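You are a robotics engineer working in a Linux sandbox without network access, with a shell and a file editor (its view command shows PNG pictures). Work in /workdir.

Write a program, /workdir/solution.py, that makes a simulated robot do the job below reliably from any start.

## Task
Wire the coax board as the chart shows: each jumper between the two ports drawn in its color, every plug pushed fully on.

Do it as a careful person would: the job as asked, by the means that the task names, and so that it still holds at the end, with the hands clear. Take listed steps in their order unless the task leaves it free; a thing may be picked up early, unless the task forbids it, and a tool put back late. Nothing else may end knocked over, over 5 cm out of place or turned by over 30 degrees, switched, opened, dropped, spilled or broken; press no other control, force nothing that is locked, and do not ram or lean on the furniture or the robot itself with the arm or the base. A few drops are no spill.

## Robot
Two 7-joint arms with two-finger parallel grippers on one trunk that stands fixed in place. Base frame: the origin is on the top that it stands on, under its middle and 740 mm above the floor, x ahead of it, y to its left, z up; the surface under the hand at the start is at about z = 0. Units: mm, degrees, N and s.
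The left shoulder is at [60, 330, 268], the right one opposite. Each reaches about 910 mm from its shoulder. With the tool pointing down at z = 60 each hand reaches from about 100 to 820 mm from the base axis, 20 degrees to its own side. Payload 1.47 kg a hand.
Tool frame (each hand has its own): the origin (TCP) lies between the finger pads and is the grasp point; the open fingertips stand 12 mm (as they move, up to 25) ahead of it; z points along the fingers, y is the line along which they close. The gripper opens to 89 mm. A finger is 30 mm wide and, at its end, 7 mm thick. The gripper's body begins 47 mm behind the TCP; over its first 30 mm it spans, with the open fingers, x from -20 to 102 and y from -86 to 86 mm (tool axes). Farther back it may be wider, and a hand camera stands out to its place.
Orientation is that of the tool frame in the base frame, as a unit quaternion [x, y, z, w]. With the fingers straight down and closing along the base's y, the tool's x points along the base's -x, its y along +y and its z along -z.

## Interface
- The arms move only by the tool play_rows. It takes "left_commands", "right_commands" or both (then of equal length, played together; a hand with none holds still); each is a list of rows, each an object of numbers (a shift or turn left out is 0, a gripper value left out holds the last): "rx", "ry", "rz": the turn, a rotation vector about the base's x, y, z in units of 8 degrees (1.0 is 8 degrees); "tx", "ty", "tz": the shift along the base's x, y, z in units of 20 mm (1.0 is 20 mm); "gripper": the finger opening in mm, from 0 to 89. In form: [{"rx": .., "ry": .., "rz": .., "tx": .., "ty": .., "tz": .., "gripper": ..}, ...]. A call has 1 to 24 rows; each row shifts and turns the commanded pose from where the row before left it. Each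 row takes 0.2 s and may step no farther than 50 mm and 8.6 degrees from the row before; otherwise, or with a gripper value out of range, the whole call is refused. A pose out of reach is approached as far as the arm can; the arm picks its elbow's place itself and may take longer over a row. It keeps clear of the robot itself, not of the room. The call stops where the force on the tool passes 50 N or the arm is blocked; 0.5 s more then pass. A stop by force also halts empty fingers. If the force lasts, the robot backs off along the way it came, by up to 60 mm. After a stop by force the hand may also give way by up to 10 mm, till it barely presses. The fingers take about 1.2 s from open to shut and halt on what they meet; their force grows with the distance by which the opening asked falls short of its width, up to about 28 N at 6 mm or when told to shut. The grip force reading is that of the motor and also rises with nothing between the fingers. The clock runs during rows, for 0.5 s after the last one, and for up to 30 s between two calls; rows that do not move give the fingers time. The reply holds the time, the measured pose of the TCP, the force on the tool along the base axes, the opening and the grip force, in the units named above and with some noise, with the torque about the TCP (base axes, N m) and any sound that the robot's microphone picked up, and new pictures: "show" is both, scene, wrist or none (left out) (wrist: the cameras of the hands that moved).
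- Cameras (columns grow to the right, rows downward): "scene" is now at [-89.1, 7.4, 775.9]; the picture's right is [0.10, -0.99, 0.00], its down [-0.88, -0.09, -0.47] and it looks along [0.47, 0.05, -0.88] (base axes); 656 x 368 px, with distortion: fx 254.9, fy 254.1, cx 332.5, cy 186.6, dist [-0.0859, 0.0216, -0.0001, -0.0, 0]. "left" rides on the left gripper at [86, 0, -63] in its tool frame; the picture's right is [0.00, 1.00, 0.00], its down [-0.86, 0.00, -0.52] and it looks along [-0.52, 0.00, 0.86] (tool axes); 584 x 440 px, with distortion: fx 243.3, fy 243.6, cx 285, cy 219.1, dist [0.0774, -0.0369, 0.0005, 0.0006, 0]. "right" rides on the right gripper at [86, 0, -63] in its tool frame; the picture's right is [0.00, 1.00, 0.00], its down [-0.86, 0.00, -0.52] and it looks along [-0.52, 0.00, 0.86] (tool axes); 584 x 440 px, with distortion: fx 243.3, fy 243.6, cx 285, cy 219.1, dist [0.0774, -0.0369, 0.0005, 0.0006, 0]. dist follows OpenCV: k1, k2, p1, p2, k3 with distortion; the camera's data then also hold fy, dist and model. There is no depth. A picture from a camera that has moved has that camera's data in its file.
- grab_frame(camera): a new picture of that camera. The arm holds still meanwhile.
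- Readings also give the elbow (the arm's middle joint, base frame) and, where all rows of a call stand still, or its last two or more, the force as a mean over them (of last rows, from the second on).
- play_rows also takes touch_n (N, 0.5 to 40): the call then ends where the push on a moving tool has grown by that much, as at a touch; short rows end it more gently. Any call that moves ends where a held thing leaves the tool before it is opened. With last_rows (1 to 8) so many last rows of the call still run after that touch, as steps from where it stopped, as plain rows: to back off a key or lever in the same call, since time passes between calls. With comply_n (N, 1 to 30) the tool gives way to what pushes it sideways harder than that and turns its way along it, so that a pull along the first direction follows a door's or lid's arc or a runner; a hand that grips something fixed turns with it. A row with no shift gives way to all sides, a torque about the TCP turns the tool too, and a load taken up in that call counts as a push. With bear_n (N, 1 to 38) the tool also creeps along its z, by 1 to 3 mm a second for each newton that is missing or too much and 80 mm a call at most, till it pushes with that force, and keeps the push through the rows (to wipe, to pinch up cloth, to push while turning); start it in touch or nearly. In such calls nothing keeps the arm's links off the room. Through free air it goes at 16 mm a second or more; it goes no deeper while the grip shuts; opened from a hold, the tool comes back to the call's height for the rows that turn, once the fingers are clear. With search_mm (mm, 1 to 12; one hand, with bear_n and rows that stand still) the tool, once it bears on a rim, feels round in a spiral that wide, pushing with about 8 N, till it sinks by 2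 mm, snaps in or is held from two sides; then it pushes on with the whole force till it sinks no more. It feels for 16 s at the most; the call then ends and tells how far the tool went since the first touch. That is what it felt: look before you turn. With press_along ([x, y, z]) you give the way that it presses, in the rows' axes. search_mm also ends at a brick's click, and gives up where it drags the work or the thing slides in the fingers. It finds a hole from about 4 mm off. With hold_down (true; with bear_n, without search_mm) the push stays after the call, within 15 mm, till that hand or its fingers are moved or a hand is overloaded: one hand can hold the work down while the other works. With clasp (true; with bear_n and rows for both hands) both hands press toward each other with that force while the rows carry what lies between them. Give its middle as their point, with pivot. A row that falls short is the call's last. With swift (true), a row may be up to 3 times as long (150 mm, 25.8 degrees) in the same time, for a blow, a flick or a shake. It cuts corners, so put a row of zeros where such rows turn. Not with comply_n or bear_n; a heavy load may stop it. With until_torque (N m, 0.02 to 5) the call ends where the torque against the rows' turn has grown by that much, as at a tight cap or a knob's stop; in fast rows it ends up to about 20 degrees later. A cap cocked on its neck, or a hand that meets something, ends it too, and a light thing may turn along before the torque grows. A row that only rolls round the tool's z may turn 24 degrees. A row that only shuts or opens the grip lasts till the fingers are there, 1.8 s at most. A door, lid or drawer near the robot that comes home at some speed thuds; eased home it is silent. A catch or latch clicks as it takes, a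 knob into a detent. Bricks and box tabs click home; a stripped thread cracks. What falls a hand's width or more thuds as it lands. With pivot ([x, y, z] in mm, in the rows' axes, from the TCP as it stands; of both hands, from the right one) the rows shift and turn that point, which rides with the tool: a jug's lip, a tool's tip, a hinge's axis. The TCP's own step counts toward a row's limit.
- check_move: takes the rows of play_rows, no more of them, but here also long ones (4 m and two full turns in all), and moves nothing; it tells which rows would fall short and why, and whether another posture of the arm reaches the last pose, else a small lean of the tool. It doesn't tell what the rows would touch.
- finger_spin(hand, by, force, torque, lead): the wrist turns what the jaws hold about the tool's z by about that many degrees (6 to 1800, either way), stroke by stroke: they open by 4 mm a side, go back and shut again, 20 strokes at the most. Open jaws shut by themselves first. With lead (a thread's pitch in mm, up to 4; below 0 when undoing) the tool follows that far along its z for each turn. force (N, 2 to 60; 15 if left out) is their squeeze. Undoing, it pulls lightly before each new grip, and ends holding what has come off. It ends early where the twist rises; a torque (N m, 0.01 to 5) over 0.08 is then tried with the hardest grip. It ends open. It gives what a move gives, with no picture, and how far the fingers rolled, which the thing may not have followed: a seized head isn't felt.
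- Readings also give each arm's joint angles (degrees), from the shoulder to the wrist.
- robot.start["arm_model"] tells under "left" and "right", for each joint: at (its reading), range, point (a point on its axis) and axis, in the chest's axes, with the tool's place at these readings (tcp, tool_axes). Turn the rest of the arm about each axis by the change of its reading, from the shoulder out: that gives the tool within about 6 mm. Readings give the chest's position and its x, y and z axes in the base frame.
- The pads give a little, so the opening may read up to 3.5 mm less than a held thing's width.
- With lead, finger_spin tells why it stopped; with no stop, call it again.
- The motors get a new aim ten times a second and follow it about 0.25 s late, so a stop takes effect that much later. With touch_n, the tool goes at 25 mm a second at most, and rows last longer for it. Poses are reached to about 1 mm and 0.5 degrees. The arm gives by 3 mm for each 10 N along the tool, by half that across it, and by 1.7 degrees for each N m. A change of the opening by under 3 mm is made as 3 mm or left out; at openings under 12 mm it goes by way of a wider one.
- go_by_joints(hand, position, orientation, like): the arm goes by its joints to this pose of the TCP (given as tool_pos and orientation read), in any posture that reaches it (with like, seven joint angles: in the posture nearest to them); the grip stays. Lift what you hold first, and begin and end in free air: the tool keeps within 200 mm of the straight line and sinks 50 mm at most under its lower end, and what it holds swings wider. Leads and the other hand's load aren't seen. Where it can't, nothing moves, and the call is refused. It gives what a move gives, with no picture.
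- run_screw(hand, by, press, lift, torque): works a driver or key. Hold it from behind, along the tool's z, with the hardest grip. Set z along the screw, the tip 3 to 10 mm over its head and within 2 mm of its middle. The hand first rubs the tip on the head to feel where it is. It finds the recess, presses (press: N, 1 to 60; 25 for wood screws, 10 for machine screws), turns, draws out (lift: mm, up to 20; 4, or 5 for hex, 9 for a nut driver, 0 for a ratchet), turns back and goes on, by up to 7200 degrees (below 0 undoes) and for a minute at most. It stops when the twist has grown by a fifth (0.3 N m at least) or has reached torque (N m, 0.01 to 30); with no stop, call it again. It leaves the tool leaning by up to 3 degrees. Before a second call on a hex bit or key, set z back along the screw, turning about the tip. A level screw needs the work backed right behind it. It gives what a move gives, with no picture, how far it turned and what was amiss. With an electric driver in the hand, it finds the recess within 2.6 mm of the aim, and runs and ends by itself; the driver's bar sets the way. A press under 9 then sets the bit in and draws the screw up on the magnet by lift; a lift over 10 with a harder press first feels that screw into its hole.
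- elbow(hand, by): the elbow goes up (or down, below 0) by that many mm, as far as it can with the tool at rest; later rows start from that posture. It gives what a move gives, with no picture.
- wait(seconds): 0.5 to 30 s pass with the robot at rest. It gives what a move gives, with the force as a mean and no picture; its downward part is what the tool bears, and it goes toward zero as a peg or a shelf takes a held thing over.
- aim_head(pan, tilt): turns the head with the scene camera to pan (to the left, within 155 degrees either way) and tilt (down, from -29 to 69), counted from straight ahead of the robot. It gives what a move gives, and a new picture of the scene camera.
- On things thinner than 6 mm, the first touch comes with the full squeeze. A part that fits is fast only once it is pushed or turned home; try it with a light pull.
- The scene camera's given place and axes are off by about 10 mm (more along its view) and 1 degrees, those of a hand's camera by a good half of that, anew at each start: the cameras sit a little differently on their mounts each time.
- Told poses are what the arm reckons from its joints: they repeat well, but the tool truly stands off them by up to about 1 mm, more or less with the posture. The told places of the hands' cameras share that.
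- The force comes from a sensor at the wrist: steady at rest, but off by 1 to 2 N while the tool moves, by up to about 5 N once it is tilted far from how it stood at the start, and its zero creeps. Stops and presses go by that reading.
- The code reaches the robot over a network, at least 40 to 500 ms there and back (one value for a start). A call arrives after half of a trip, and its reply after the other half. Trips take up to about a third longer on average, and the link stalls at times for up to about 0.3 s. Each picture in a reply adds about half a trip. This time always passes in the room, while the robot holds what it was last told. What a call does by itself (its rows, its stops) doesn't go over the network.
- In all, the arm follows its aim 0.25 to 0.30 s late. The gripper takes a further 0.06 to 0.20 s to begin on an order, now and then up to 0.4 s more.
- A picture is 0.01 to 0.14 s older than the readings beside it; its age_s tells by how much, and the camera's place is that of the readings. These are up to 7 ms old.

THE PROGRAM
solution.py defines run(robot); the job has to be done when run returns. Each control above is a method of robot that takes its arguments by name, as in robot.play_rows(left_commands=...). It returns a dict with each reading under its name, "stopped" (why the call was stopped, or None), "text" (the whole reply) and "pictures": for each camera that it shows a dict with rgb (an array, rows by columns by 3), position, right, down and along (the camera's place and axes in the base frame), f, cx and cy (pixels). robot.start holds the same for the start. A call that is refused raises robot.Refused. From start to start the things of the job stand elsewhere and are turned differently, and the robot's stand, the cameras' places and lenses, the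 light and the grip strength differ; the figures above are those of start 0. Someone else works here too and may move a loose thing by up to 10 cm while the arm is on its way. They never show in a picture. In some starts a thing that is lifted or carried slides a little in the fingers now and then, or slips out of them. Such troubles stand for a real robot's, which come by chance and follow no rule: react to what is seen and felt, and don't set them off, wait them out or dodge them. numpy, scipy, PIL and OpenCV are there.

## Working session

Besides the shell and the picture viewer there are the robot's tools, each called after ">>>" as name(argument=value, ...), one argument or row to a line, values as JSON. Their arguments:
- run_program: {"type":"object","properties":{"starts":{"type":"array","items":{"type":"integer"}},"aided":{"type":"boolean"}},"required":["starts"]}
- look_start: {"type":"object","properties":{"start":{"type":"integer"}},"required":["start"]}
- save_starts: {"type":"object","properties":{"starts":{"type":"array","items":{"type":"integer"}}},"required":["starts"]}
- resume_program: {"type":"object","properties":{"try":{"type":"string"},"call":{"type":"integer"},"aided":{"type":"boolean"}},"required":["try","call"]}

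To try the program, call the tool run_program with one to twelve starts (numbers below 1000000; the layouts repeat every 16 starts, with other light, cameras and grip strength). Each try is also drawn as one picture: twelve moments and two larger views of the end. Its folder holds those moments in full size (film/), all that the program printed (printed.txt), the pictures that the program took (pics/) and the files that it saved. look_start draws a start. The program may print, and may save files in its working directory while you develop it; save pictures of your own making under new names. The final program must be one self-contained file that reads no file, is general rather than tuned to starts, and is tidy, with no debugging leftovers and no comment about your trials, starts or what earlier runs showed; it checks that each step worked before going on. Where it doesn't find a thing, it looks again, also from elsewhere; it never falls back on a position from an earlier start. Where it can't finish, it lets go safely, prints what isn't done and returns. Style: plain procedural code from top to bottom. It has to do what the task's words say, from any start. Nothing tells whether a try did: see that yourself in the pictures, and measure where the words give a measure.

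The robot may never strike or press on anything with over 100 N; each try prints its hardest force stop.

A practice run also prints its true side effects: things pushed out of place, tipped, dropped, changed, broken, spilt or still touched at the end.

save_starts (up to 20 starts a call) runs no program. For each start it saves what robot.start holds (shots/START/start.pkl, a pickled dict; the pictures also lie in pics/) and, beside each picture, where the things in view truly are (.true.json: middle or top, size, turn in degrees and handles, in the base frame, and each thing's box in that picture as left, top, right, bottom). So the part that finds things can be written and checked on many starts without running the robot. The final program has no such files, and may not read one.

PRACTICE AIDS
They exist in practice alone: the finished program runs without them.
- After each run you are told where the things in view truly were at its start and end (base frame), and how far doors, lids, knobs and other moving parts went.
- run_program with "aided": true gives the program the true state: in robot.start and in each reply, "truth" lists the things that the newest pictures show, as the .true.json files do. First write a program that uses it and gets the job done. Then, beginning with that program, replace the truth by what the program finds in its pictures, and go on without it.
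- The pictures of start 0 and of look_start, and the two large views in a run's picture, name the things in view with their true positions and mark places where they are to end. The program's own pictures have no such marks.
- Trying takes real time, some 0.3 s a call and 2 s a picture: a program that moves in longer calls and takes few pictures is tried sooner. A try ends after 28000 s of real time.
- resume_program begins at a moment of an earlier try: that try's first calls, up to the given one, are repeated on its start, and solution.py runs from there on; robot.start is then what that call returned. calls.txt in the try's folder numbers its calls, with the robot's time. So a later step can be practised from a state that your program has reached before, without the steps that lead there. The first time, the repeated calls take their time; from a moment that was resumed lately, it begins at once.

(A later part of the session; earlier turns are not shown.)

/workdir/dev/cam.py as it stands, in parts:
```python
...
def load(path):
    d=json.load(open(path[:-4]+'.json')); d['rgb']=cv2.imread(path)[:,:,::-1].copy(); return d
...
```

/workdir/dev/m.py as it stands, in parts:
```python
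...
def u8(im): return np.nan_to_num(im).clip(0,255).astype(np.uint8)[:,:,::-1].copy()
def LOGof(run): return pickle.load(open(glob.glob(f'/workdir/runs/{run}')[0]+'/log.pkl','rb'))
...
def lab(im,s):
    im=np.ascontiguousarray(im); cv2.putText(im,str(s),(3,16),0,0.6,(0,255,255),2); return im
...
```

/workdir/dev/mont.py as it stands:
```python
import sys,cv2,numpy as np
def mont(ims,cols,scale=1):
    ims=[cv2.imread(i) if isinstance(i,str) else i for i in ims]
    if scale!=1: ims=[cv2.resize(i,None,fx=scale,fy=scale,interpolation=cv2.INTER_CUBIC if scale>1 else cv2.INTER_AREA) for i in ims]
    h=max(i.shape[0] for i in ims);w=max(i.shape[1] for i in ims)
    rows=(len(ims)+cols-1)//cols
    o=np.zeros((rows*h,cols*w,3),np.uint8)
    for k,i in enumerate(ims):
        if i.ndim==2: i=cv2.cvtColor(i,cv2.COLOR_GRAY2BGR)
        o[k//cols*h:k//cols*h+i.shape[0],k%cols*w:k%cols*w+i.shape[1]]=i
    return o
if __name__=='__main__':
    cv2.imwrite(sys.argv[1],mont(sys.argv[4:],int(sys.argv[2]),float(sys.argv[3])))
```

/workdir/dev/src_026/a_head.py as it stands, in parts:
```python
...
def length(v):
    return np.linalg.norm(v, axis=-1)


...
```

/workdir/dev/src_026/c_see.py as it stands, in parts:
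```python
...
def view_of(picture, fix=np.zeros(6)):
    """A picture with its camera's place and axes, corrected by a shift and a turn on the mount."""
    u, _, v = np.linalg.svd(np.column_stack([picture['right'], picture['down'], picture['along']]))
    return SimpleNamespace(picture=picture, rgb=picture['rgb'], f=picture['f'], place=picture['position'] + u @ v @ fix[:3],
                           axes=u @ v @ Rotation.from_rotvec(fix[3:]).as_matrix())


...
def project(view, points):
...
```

View /workdir/runs/030_start408/film.png

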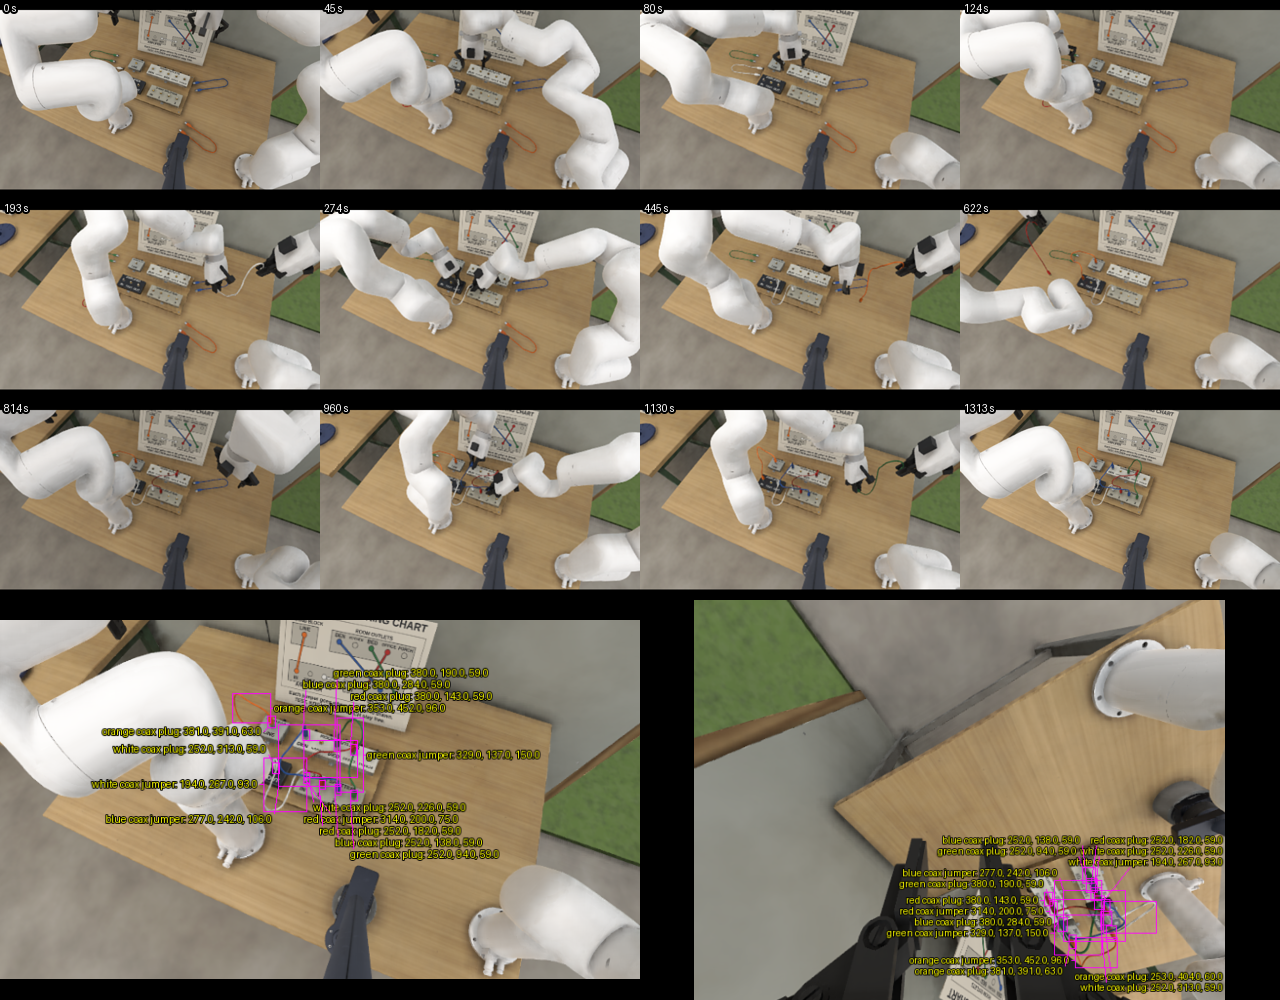

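```bash
cd /workdir/runs/030_start408; ls pics | grep png | sed 's/.png//;s/_left/L/;s/_right/R/' | tr '\n' ' '; echo; grep grab_frame calls.txt | awk '{printf "%s:%d ",$1,$2}'; echo; cat pics/007_right.json | cut -c1-600; echo; cat /workdir/dev/m.py; sed -n 315,345p calls.txt | tr '\n' ';'
```

```text
000L 000R 000_scene 007R 012R 016R 020R 023R 030L 036L 039L 047R 053L 056L 059L 073R 075R 078R 091L 093L 096L 134R 143L 145L 148L 158R 160R 162R 174L 176L 178L 220R 225L 229L 231L 235L 246R 248R 251R 259L 261L 263L 301R 309L 311L 313L 323R 325R 327R 338L 340L 342L 376L 379L 387L 389L 391L 401R 403R 405R 416L 418L 420L 455L 459L 463L 
5:14 9:26 12:39 14:45 16:51 21:68 24:80 26:86 31:109 36:123 38:126 40:134 51:173 53:178 55:183 65:219 67:223 69:227 101:332 109:365 111:368 113:375 122:402 124:406 126:409 136:445 138:449 140:453 178:567 183:580 186:590 188:592 192:610 202:648 204:652 206:656 214:676 216:681 218:687 253:810 260:837 262:840 264:843 273:871 275:876 277:879 287:914 289:918 291:922 323:1036 326:1042 333:1068 335:1071 337:1076 347:1111 349:1115 351:1119 361:1155 363:1159 365:1162 398:1275 402:1286 406:1299 
{"position": [309.3, 263.7, 430.1], "right": [0.6423, 0.7664, 0.0006], "down": [0.7515, -0.6299, 0.1961], "along": [0.1507, -0.1255, -0.9806], "f": 243.3, "cx": 285.0, "cy": 219.1, "fy": 243.6, "dist": [0.0774, -0.0369, 0.0005, 0.0006, 0], "model": "radial", "age_s": 0.034}

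import sys,glob,pickle,time; sys.path.insert(0,'/workdir/dev')
exec(''.join(open(f).read() for f in sorted(glob.glob('/workdir/src/[a-y]_*.py'))))
from cam import pics,load
from mont import mont
np.set_printoptions(precision=2,suppress=True,linewidth=170)
def u8(im): return np.nan_to_num(im).clip(0,255).astype(np.uint8)[:,:,::-1].copy()
def LOGof(run): return pickle.load(open(glob.glob(f'/workdir/runs/{run}')[0]+'/log.pkl','rb'))
def setup(L,p):
    st=L['start']; bot.arms={h:build_arm(st,h) for h in HANDS} if 'arm_model' in st else None; bot.head=st['pictures']['scene']['position'] if 'scene' in st.get('pictures',{}) else (-95,30,775)
    bot.now=p['now']; bot.loose=[]
    for a,b in p['state'].items(): setattr(bot,a,b)
    if 'seated' in p['state']: bot.plugged=dict.fromkeys(bot.seated,True); bot.wiring=dict(orange=[6,12],white=[3,4],red=[2,8],blue=[1,11],green=[0,9])
    for h in (bot.held or {}).values():
        if h and not hasattr(h,'along'): h.along=18
    return view_of(p,bot.fix.get(p['cam'],np.zeros(6)))
def lab(im,s):
    im=np.ascontiguousarray(im); cv2.putText(im,str(s),(3,16),0,0.6,(0,255,255),2); return im
def draw_plug(im,v,plug,sc=1,col=(255,0,255)):
    for u in project(v,outline(v,plug)[0]): cv2.circle(im,tuple(np.round((u+.5)*sc).astype(int).tolist()),1,col,-1)
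def crop(v,plug,half=30,sc=4):
    im=cv2.resize(u8(v.rgb),None,fx=sc,fy=sc,interpolation=cv2.INTER_CUBIC); draw_plug(im,v,plug,sc)
    u=project(v,plug.mouth+22*plug.axis)*sc; r=int(half*v.f/length(v.place-plug.mouth)*sc)
    return cv2.resize(cv2.getRectSubPix(im,(2*r,2*r),tuple(map(float,u))),(300,300),interpolation=cv2.INTER_AREA)
315 1014.2 s play_rows;316 1019.3 s play_rows;317 1021.2 s go_by_joints;318 1023.1 s go_by_joints;319 1027.4 s play_rows;320 1031.5 s play_rows;321 1033.5 s go_by_joints;322 1036.2 s play_rows;323 1036.6 s grab_frame;324 1039.0 s go_by_joints;325 1042.5 s play_rows;326 1042.9 s grab_frame;327 1045.0 s play_rows;328 1047.9 s play_rows;329 1050.4 s play_rows;330 1059.1 s play_rows;331 1062.8 s play_rows;332 1068.5 s play_rows;333 1068.8 s grab_frame;334 1071.0 s play_rows;335 1071.5 s grab_frame;336 1075.6 s play_rows;337 1076.0 s grab_frame;338 1078.2 s play_rows;339 1080.2 s play_rows;340 1081.9 s play_rows;341 1087.5 s play_rows;342 1092.8 s play_rows;343 1098.2 s play_rows;344 1103.7 s play_rows;345 1108.0 s play_rows;
```

```bash
cd /workdir/dev; cat > t33.py <<'E'
from m import *
import json
# crops round a world point from a run's saved pictures
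run=sys.argv[1]; P=np.array(eval(sys.argv[2]),float); half=float(sys.argv[3]); ims=[]
for n in sys.argv[5:]:
    f=glob.glob(f'/workdir/runs/{run}/pics/{int(n):03d}_*.json')[0]; p=json.load(open(f)); p['rgb']=cv2.imread(f[:-4]+'png')[:,:,::-1]; p['position']=np.array(p['position'])
    v=view_of(p)
    if half:
        u=project(v,P); r=int(half*v.f/length(v.place-P)); im=cv2.resize(cv2.getRectSubPix(u8(v.rgb),(2*r,2*r),tuple(map(float,u))),(400,400),interpolation=cv2.INTER_CUBIC)
    else: im=u8(v.rgb)
    ims.append(lab(im,n))
cv2.imwrite('/workdir/dev/a.png',mont(ims,int(sys.argv[4]),1 if half else .75))
E
python3 t33.py 030_start408 "[330,430,70]" 0 3 225 229 235 376 379 387 389 391 455 459 463
```

```text
(no output)
```

View /workdir/dev/a.png

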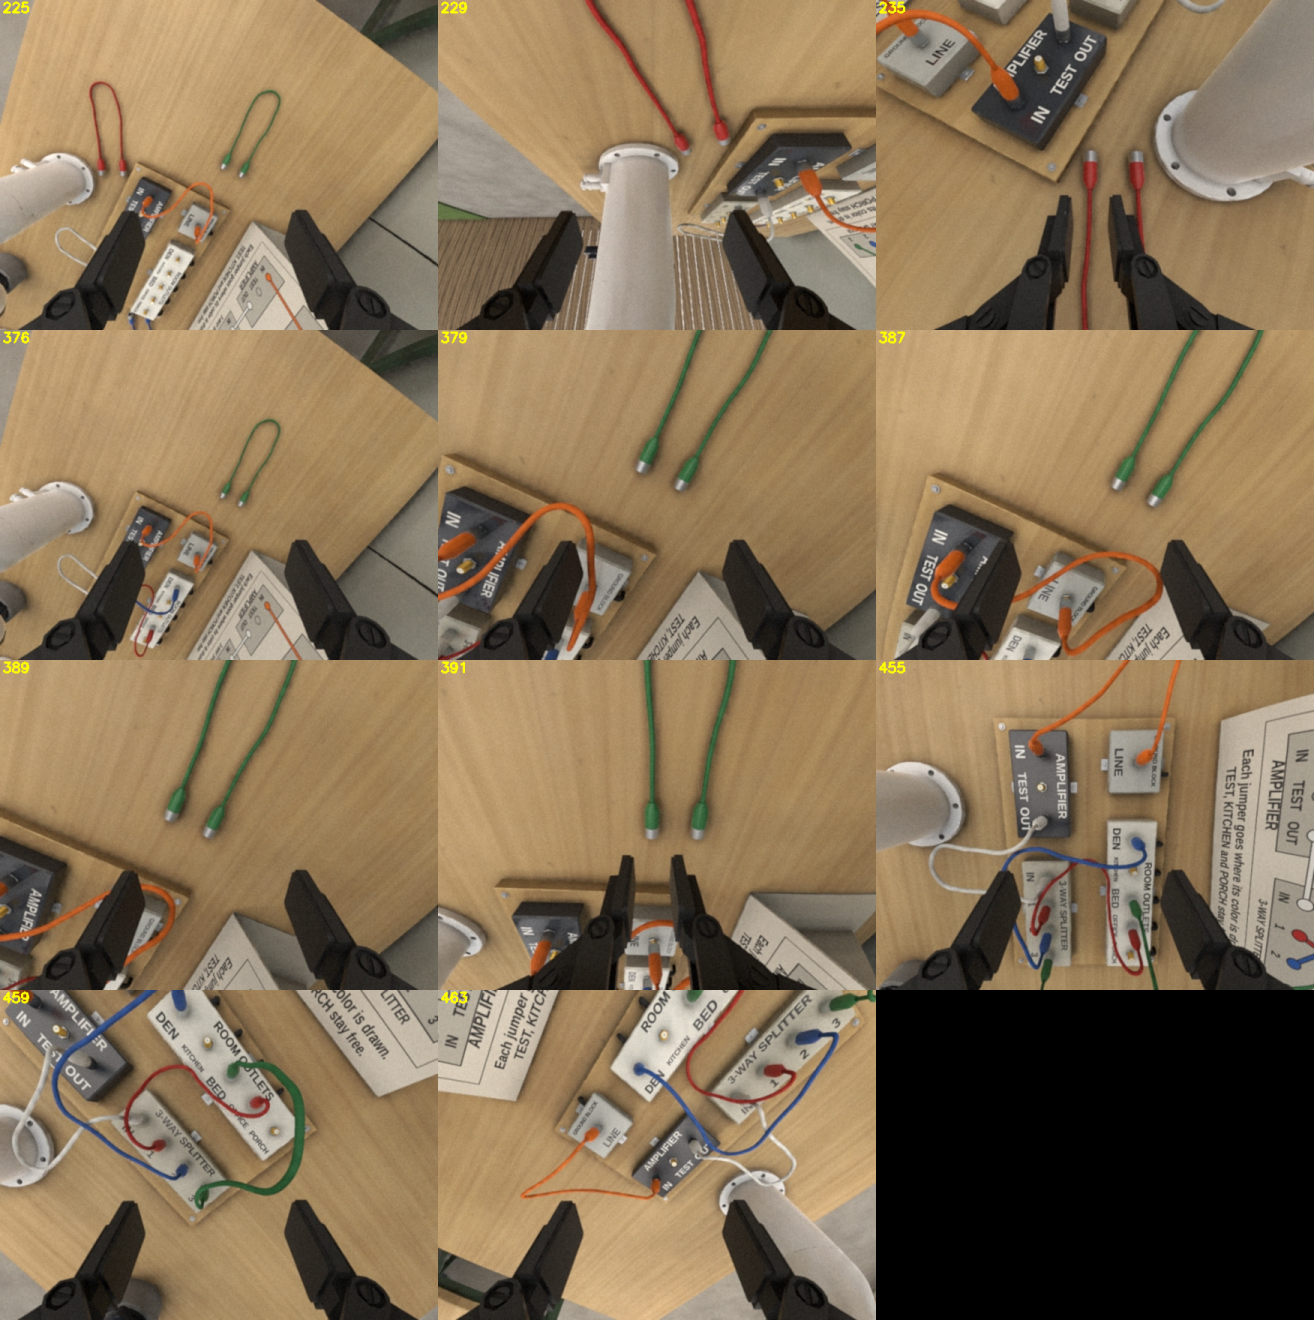

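```bash
cd /workdir/runs/030_start406; ls pics | grep png | sed 's/.png//;s/_left/L/;s/_right/R/' | tr '\n' ' '; echo; cd ../030_start414;  ls pics | grep png | sed 's/.png//;s/_left/L/;s/_right/R/' | tr '\n' ' '; echo; cat /workdir/dev/resume.py
```

```text
000L 000R 000_scene 007R 010R 014R 017R 020R 027L 031L 034L 042R 049L 051L 054L 056L 064L 066L 068L 075L 077L 079L 085L 088L 090L 096L 098L 1000R 1002R 1004R 1011R 1013R 1015R 101L 1044R 1046R 1048R 1085L 1089L 1093L 114R 117R 119R 130L 132L 136L 138L 140L 178R 188L 190L 192L 202R 204R 206R 218L 220L 222L 263L 266L 269L 271L 284R 286R 288R 299L 301L 304L 306L 309L 313L 315L 318L 321L 323L 327L 329L 331L 338L 340L 349L 351L 355L 357L 361L 369L 371L 374L 376L 380L 382L 385L 387L 396L 398L 402L 404L 407L 409L 413L 415L 418L 421L 424L 426L 436L 438L 442L 444L 447L 449L 452L 454L 459L 462L 465L 467L 482L 486R 489R 491R 493R 502L 505L 509L 511L 514L 516L 520L 522L 524L 539L 541L 544L 546L 550L 552L 555L 557L 561L 563L 567L 569L 578L 580L 583L 585L 590L 592L 595L 597L 600L 602L 605L 607L 615L 617L 622L 624L 628L 630L 634L 636L 639L 641L 644L 646L 659R 662R 664R 666R 677L 679L 681L 693R 695R 697R 733L 735L 737L 739L 751R 753R 755R 763L 765L 767L 799R 802R 804R 806R 816L 818L 823L 825L 828L 830L 833L 835L 843L 845L 849L 851L 854L 856L 859L 861L 871L 873L 877L 879L 882L 884L 888L 890L 898L 900L 905L 907L 910L 912L 915L 917L 920L 922L 925L 927L 941R 947L 951L 954L 959R 964L 967R 970R 972R 974R 985L 987L 989L 
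000L 000R 000_scene 007R 011R 016R 019R 026R 035L 038L 041L 047R 051L 054L 056L 059L 073R 075R 078R 089L 091L 093L 135R 145L 147L 150L 161R 163R 165R 177L 179L 181L 223L 226L 228L 230L 241R 243R 246R 257L 259L 261L 298R 302R 304R 306R 318L 320L 322L 333R 335R 338R 340R 344R 346R 350R 352R 356R 358R 361R 363R 371R 373R 376R 414L 416L 418L 421L 432R 435R 437R 447L 449L 451L 485L 489L 492L 496L 498L 503L 507L 510L 
"""resume.py RUN CALL test.py : solution.py = src + state of that run at its last picture up to CALL + test"""
from m import *
import base64,os
L=LOGof(sys.argv[1]); p=[p for p in L['pics'] if p['call']<=int(sys.argv[2])][-1]
st=dict(p['state'],arms={h:build_arm(L['start'],h) for h in HANDS},head=L['start']['pictures']['scene']['position'],loose=[],side={},missed=[],attempt=0)
print('state of call',p['call'],p['tag'],st['plugged'],{h:v and (v.ready,v.port) for h,v in st['held'].items()})
src=''.join(open(f).read() for f in sorted(glob.glob('/workdir/src/[a-z]_*.py')))
open('/workdir/solution.py','w').write(src+f'''
import pickle as _p, base64 as _b
def run(robot):
    vars(bot).update(_p.loads(_b.b64decode({base64.b64encode(pickle.dumps(st))!r})))
    bot.robot, bot.now, bot.random, bot.popped = robot, robot.start, np.random.default_rng(0), False
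    test()
'''+open(sys.argv[3]).read()+open('/workdir/dev/tail.py').read())
```

```bash
cd /workdir/dev; sed -i 's/1 if half else .75/1 if half else float(__import__("os").environ.get("SC",.75))/' t33.py; SC=.45 python3 t33.py 030_start406 "[0,0,0]" 0 5 263 269 271 284 286 288 299 301 304 306 313 315 338 340 369 371 486 489 493 502 505 539 541 816 818 947 951 970 985 989
```

```text
(no output)
```

View /workdir/dev/a.png

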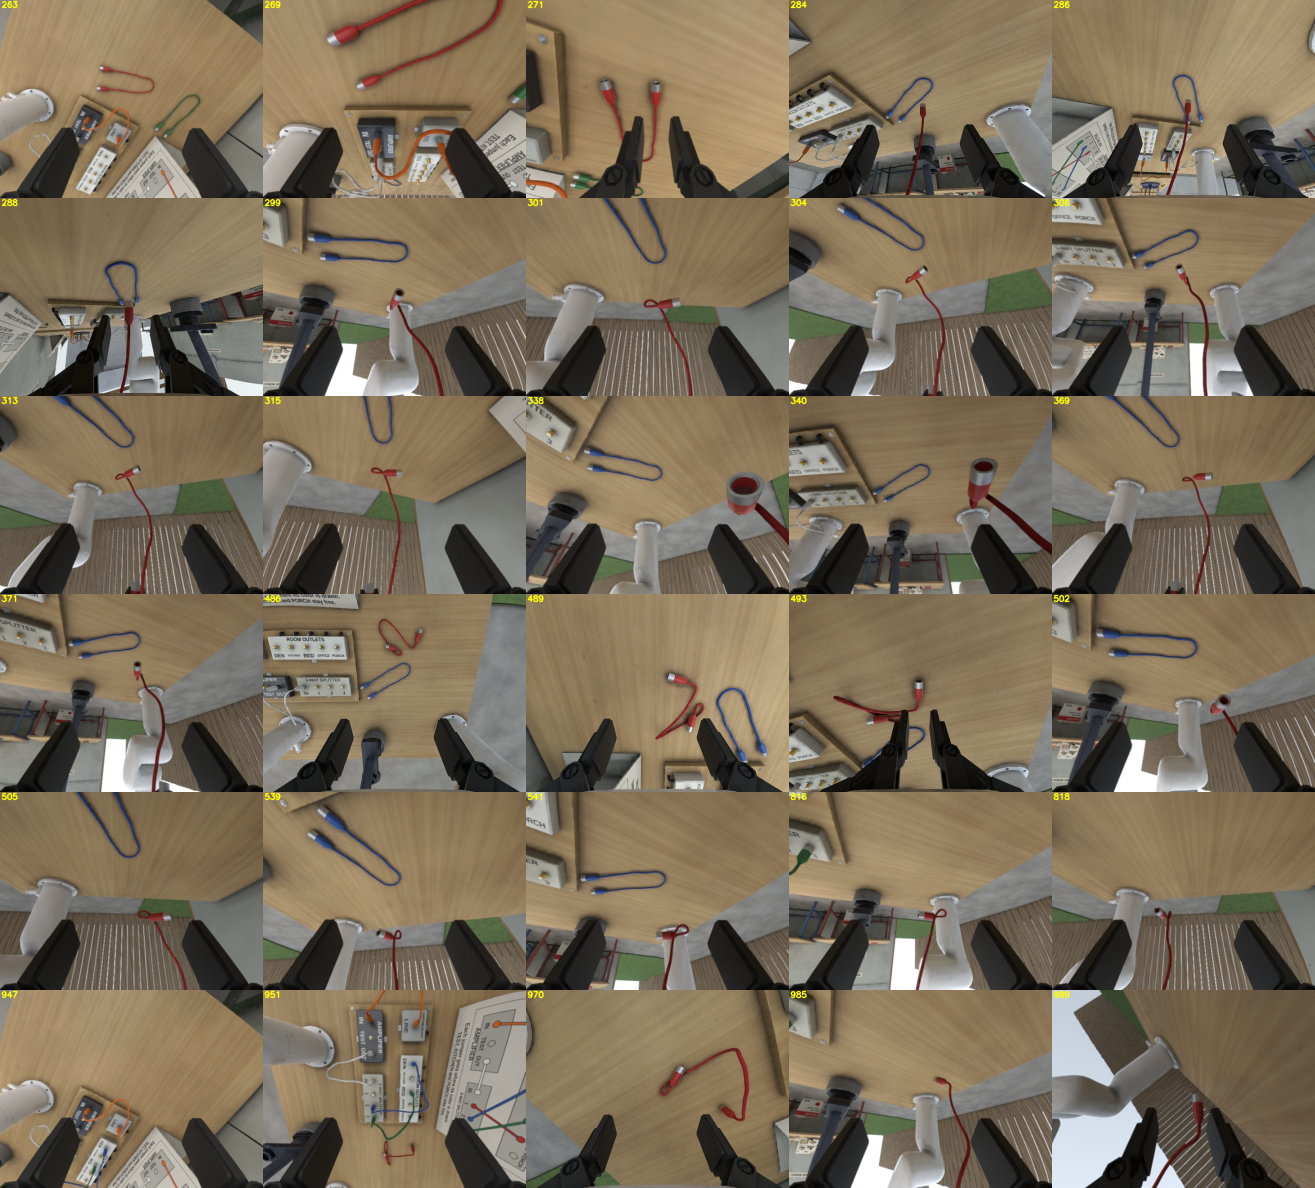

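```bash
cd /workdir/dev; SC=.45 python3 t33.py 030_start406 "[0,0,0]" 0 5 967 972 974 987 1000 1002 1004 1011 1013 1015 1044 1046 1048 1085 1089; cp a.png b.png; SC=.45 python3 t33.py 030_start414 "[0,0,0]" 0 5 306 322 333 335 338 340 344 346 371 376; python3 -c "
import cv2,numpy as np
cv2.imwrite('a.png',np.vstack([cv2.imread('b.png'),cv2.imread('a.png')]))"
```

```text
(no output)
```

View /workdir/dev/a.png

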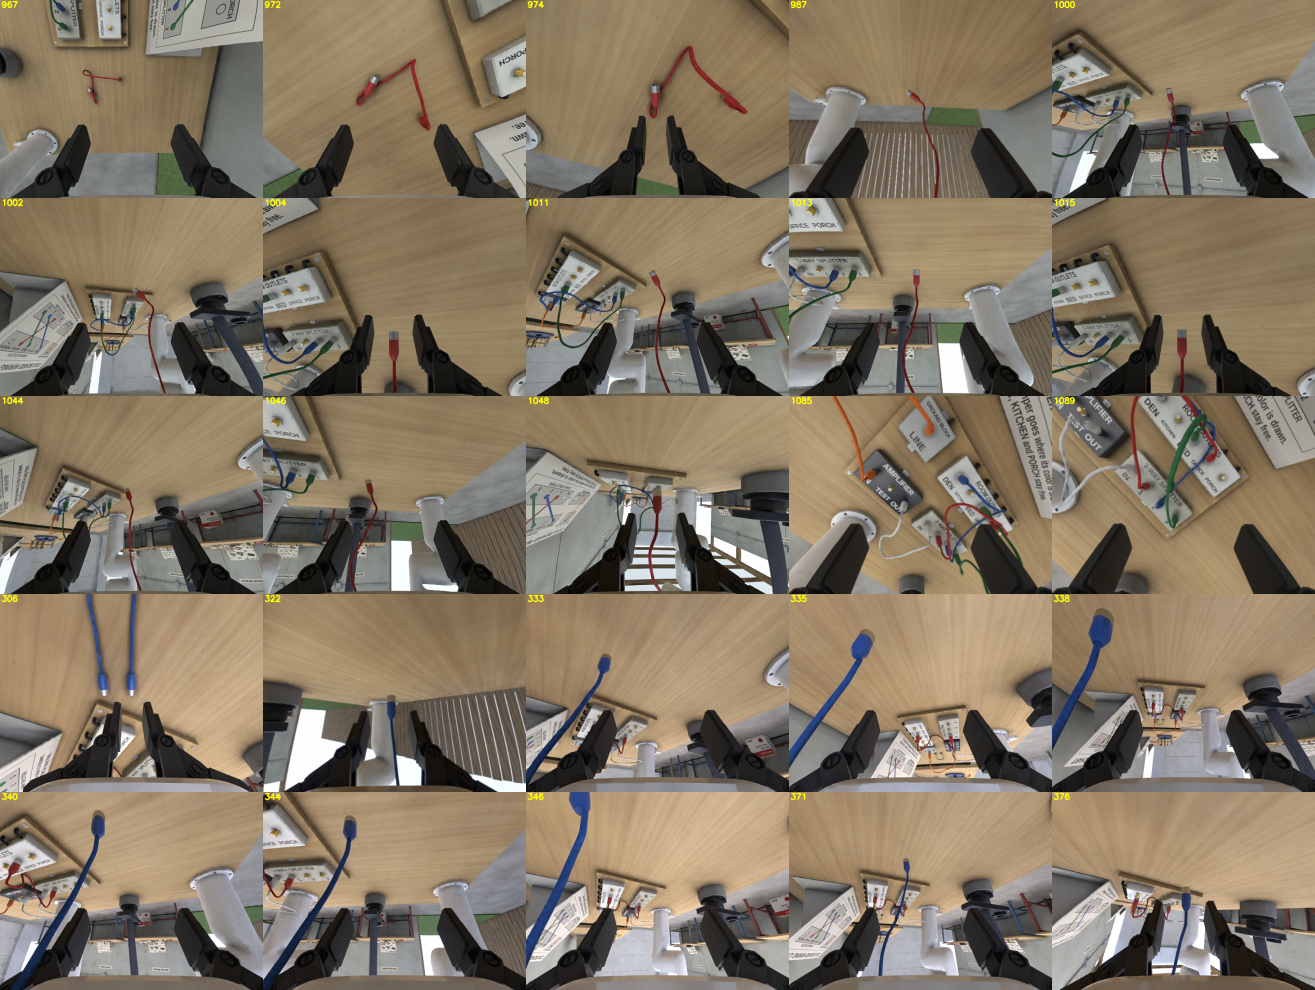

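```bash
cd /workdir; grep -E "heard:.*pop|HOOKED" runs/0{19,2}*/notes.txt | sed 's/runs.//;s/.notes.txt//;s/  */ /g;s/the commanded pose is now the measured one//' | cut -c1-170 | head -40; python3 - <<'E'
import sys; sys.path.insert(0,'/workdir/dev')
from m import *
L=LOGof('026_start106')
for c,n,k,r in L['replies']:
    if 'pop' in str(r.get('heard')): print(c,n,[l for l in r['text'].split('\n') if 'pop' in l])
print({n:sorted(k for k in r if 'heard' in k or 'sound' in k) for c,n,k,r in L['replies']})
E
```

```text
019_start64:[417 1184s] HOOKED right [469. 128.3 199.5 -94.13 38.01 0.46] [-0.6, -0.8, -1.8]
019_start64:[418 1187s] HOOKED right [453.4 169.6 194.2 -94.23 38.08 0.17] [-0.1, -2.0, -2.2]
019_start64:[419 1190s] HOOKED right [489.4 166.5 186.4 -93.48 37.79 -0.16] [-3.0, -1.6, -0.8]
019_start64:[420 1194s] HOOKED right [446.2 168.5 202.4 -94.16 36.86 -0.45] [0.5, -2.1, -4.7]
019_start64:[421 1196s] HOOKED right [446. 161.3 205.7 -94.09 36.6 -0.5 ] [0.5, -2.0, -5.2]
019_start64:[422 1198s] HOOKED right [464.1 162.7 198.1 -93.23 36.78 -0.73] [-2.5, -1.4, -1.7]
019_start64:[423 1200s] HOOKED right [441.7 166.3 205.1 -93.65 36.75 -0.7 ] [0.3, -1.3, -3.0]
019_start64:[424 1203s] HOOKED right [452.4 201.2 187.6 -92.37 35.75 -1.28] [-4.2, -3.7, -3.2]
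019_start64:[425 1205s] HOOKED right [450. 191.8 195.8 -92.19 35.05 -1.54] [-2.2, -3.2, -4.1]
019_start64:[426 1210s] HOOKED right [412.6 168.7 249.3 -92.3 35.49 -1.33] [-0.3, -1.3, -0.2]
019_start65:[263 775s] HOOKED left [387.2 159. 198.6 63.85 39.28 -0.04] [-0.2, -1.0, -2.6]
019_start65:[264 778s] HOOKED left [379. 136.7 202.6 63.88 39.37 0.03] [0.0, -0.4, -2.3]
019_start65:[265 780s] HOOKED left [378.6 137.2 204.7 63.88 39.37 0.03] [-0.2, -0.3, -4.8]
019_start65:[266 780s] play_rows stopped: None heard: pop
019_start65:[268 792s] HOOKED right [259.1 167.3 232.8 -65.09 38.48 -0.48] [0.1, -0.1, -1.3]
019_start66:[147 380s] play_rows stopped: None heard: pop
019_start67:[248 623s] play_rows stopped: None heard: pop
019_start68:[151 466s] HOOKED left [255.1 418.4 216.1 79.58 39.68 0.03] [0.3, 0.5, -2.5]
019_start68:[152 469s] HOOKED left [253. 374.3 211.1 79.72 39.55 0.45] [0.2, 1.6, -4.8]
019_start68:[153 472s] HOOKED left [243.4 350.8 203.3 79.84 39.37 0.5 ] [1.2, 4.3, -8.3]
019_start68:[154 476s] HOOKED left [258.8 391.7 209.7 79.69 39.62 0.34] [-0.1, 0.7, -5.5]
019_start68:[155 477s] HOOKED left [258.8 395. 210.8 79.79 39.6 0.38] [-0.4, 1.0, -8.0]
019_start68:[156 480s] HOOKED left [243.8 374.1 205.3 79.95 39.64 0.61] [3.3, 1.1, -5.8]
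019_start68:[157 483s] HOOKED left [286.2 361. 209.7 79.92 39.56 0.52] [1.5, 1.5, -5.1]
019_start68:[158 487s] HOOKED left [325.2 344.1 207.1 79.76 39.48 0.55] [-3.3, 3.5, -7.0]
019_start68:[159 488s] HOOKED left [324.7 350.6 210.6 80.05 39.41 1.09] [-3.0, 2.8, -6.5]
019_start68:[160 492s] HOOKED left [282.5 361.6 210.1 80.35 39.39 1.2 ] [2.3, 1.6, -5.0]
019_start68:[161 494s] HOOKED left [305.9 357. 212.7 79.97 39.55 0.88] [-1.2, 1.7, -4.6]
019_start68:[162 497s] HOOKED left [266.7 350.9 205.2 81.12 39.23 1.66] [2.9, 1.9, -4.9]
019_start68:[163 499s] HOOKED left [268. 357.2 210.7 81.49 39.07 1.98] [4.2, 2.7, -7.9]
019_start68:[164 502s] HOOKED left [311.5 363.8 213.1 81.09 39.27 1.82] [0.2, 1.1, -3.8]
019_start68:[165 505s] HOOKED left [308.9 338.4 204.8 81.48 39.27 1.96] [0.9, 3.7, -7.4]
019_start68:[166 509s] HOOKED left [322.4 380.1 216.2 81.46 39.1 2.14] [0.3, 1.4, -7.2]
019_start68:[167 510s] HOOKED left [323.3 381.2 216.9 81.12 39.2 1.92] [0.2, 1.3, -8.4]
019_start68:[168 513s] HOOKED left [317.5 346.3 207.5 81.4 39. 2.21] [0.9, 3.2, -7.7]
019_start68:[169 517s] HOOKED left [337. 386.5 211.5 81.28 39.15 1.64] [-0.3, 0.4, -2.5]
019_start68:[170 520s] HOOKED left [320.2 345.2 209.3 81.66 38.99 1.95] [0.5, 3.2, -7.0]
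019_start68:[171 522s] HOOKED left [321. 351.4 212.3 82.36 38.84 2.73] [-0.2, 2.3, -7.2]
019_start68:[172 525s] HOOKED left [284.3 376.8 212.4 82.29 38.94 2.79] [1.3, 0.6, -3.6]
019_start68:[173 528s] HOOKED left [306.7 343.6 204.3 82.13 38.87 2.82] [-1.1, 1.3, -3.2]
325 play_rows ['heard: pop']
362 play_rows ['heard: pop']
{'play_rows': [], 'grab_frame': [], 'go_by_joints': [], 'wait': []}
```

>>> save_starts(
  starts=[408],
)

```text
shots/408: start.pkl, pics/000_scene.true.json, pics/000_right.true.json, pics/000_left.true.json
```

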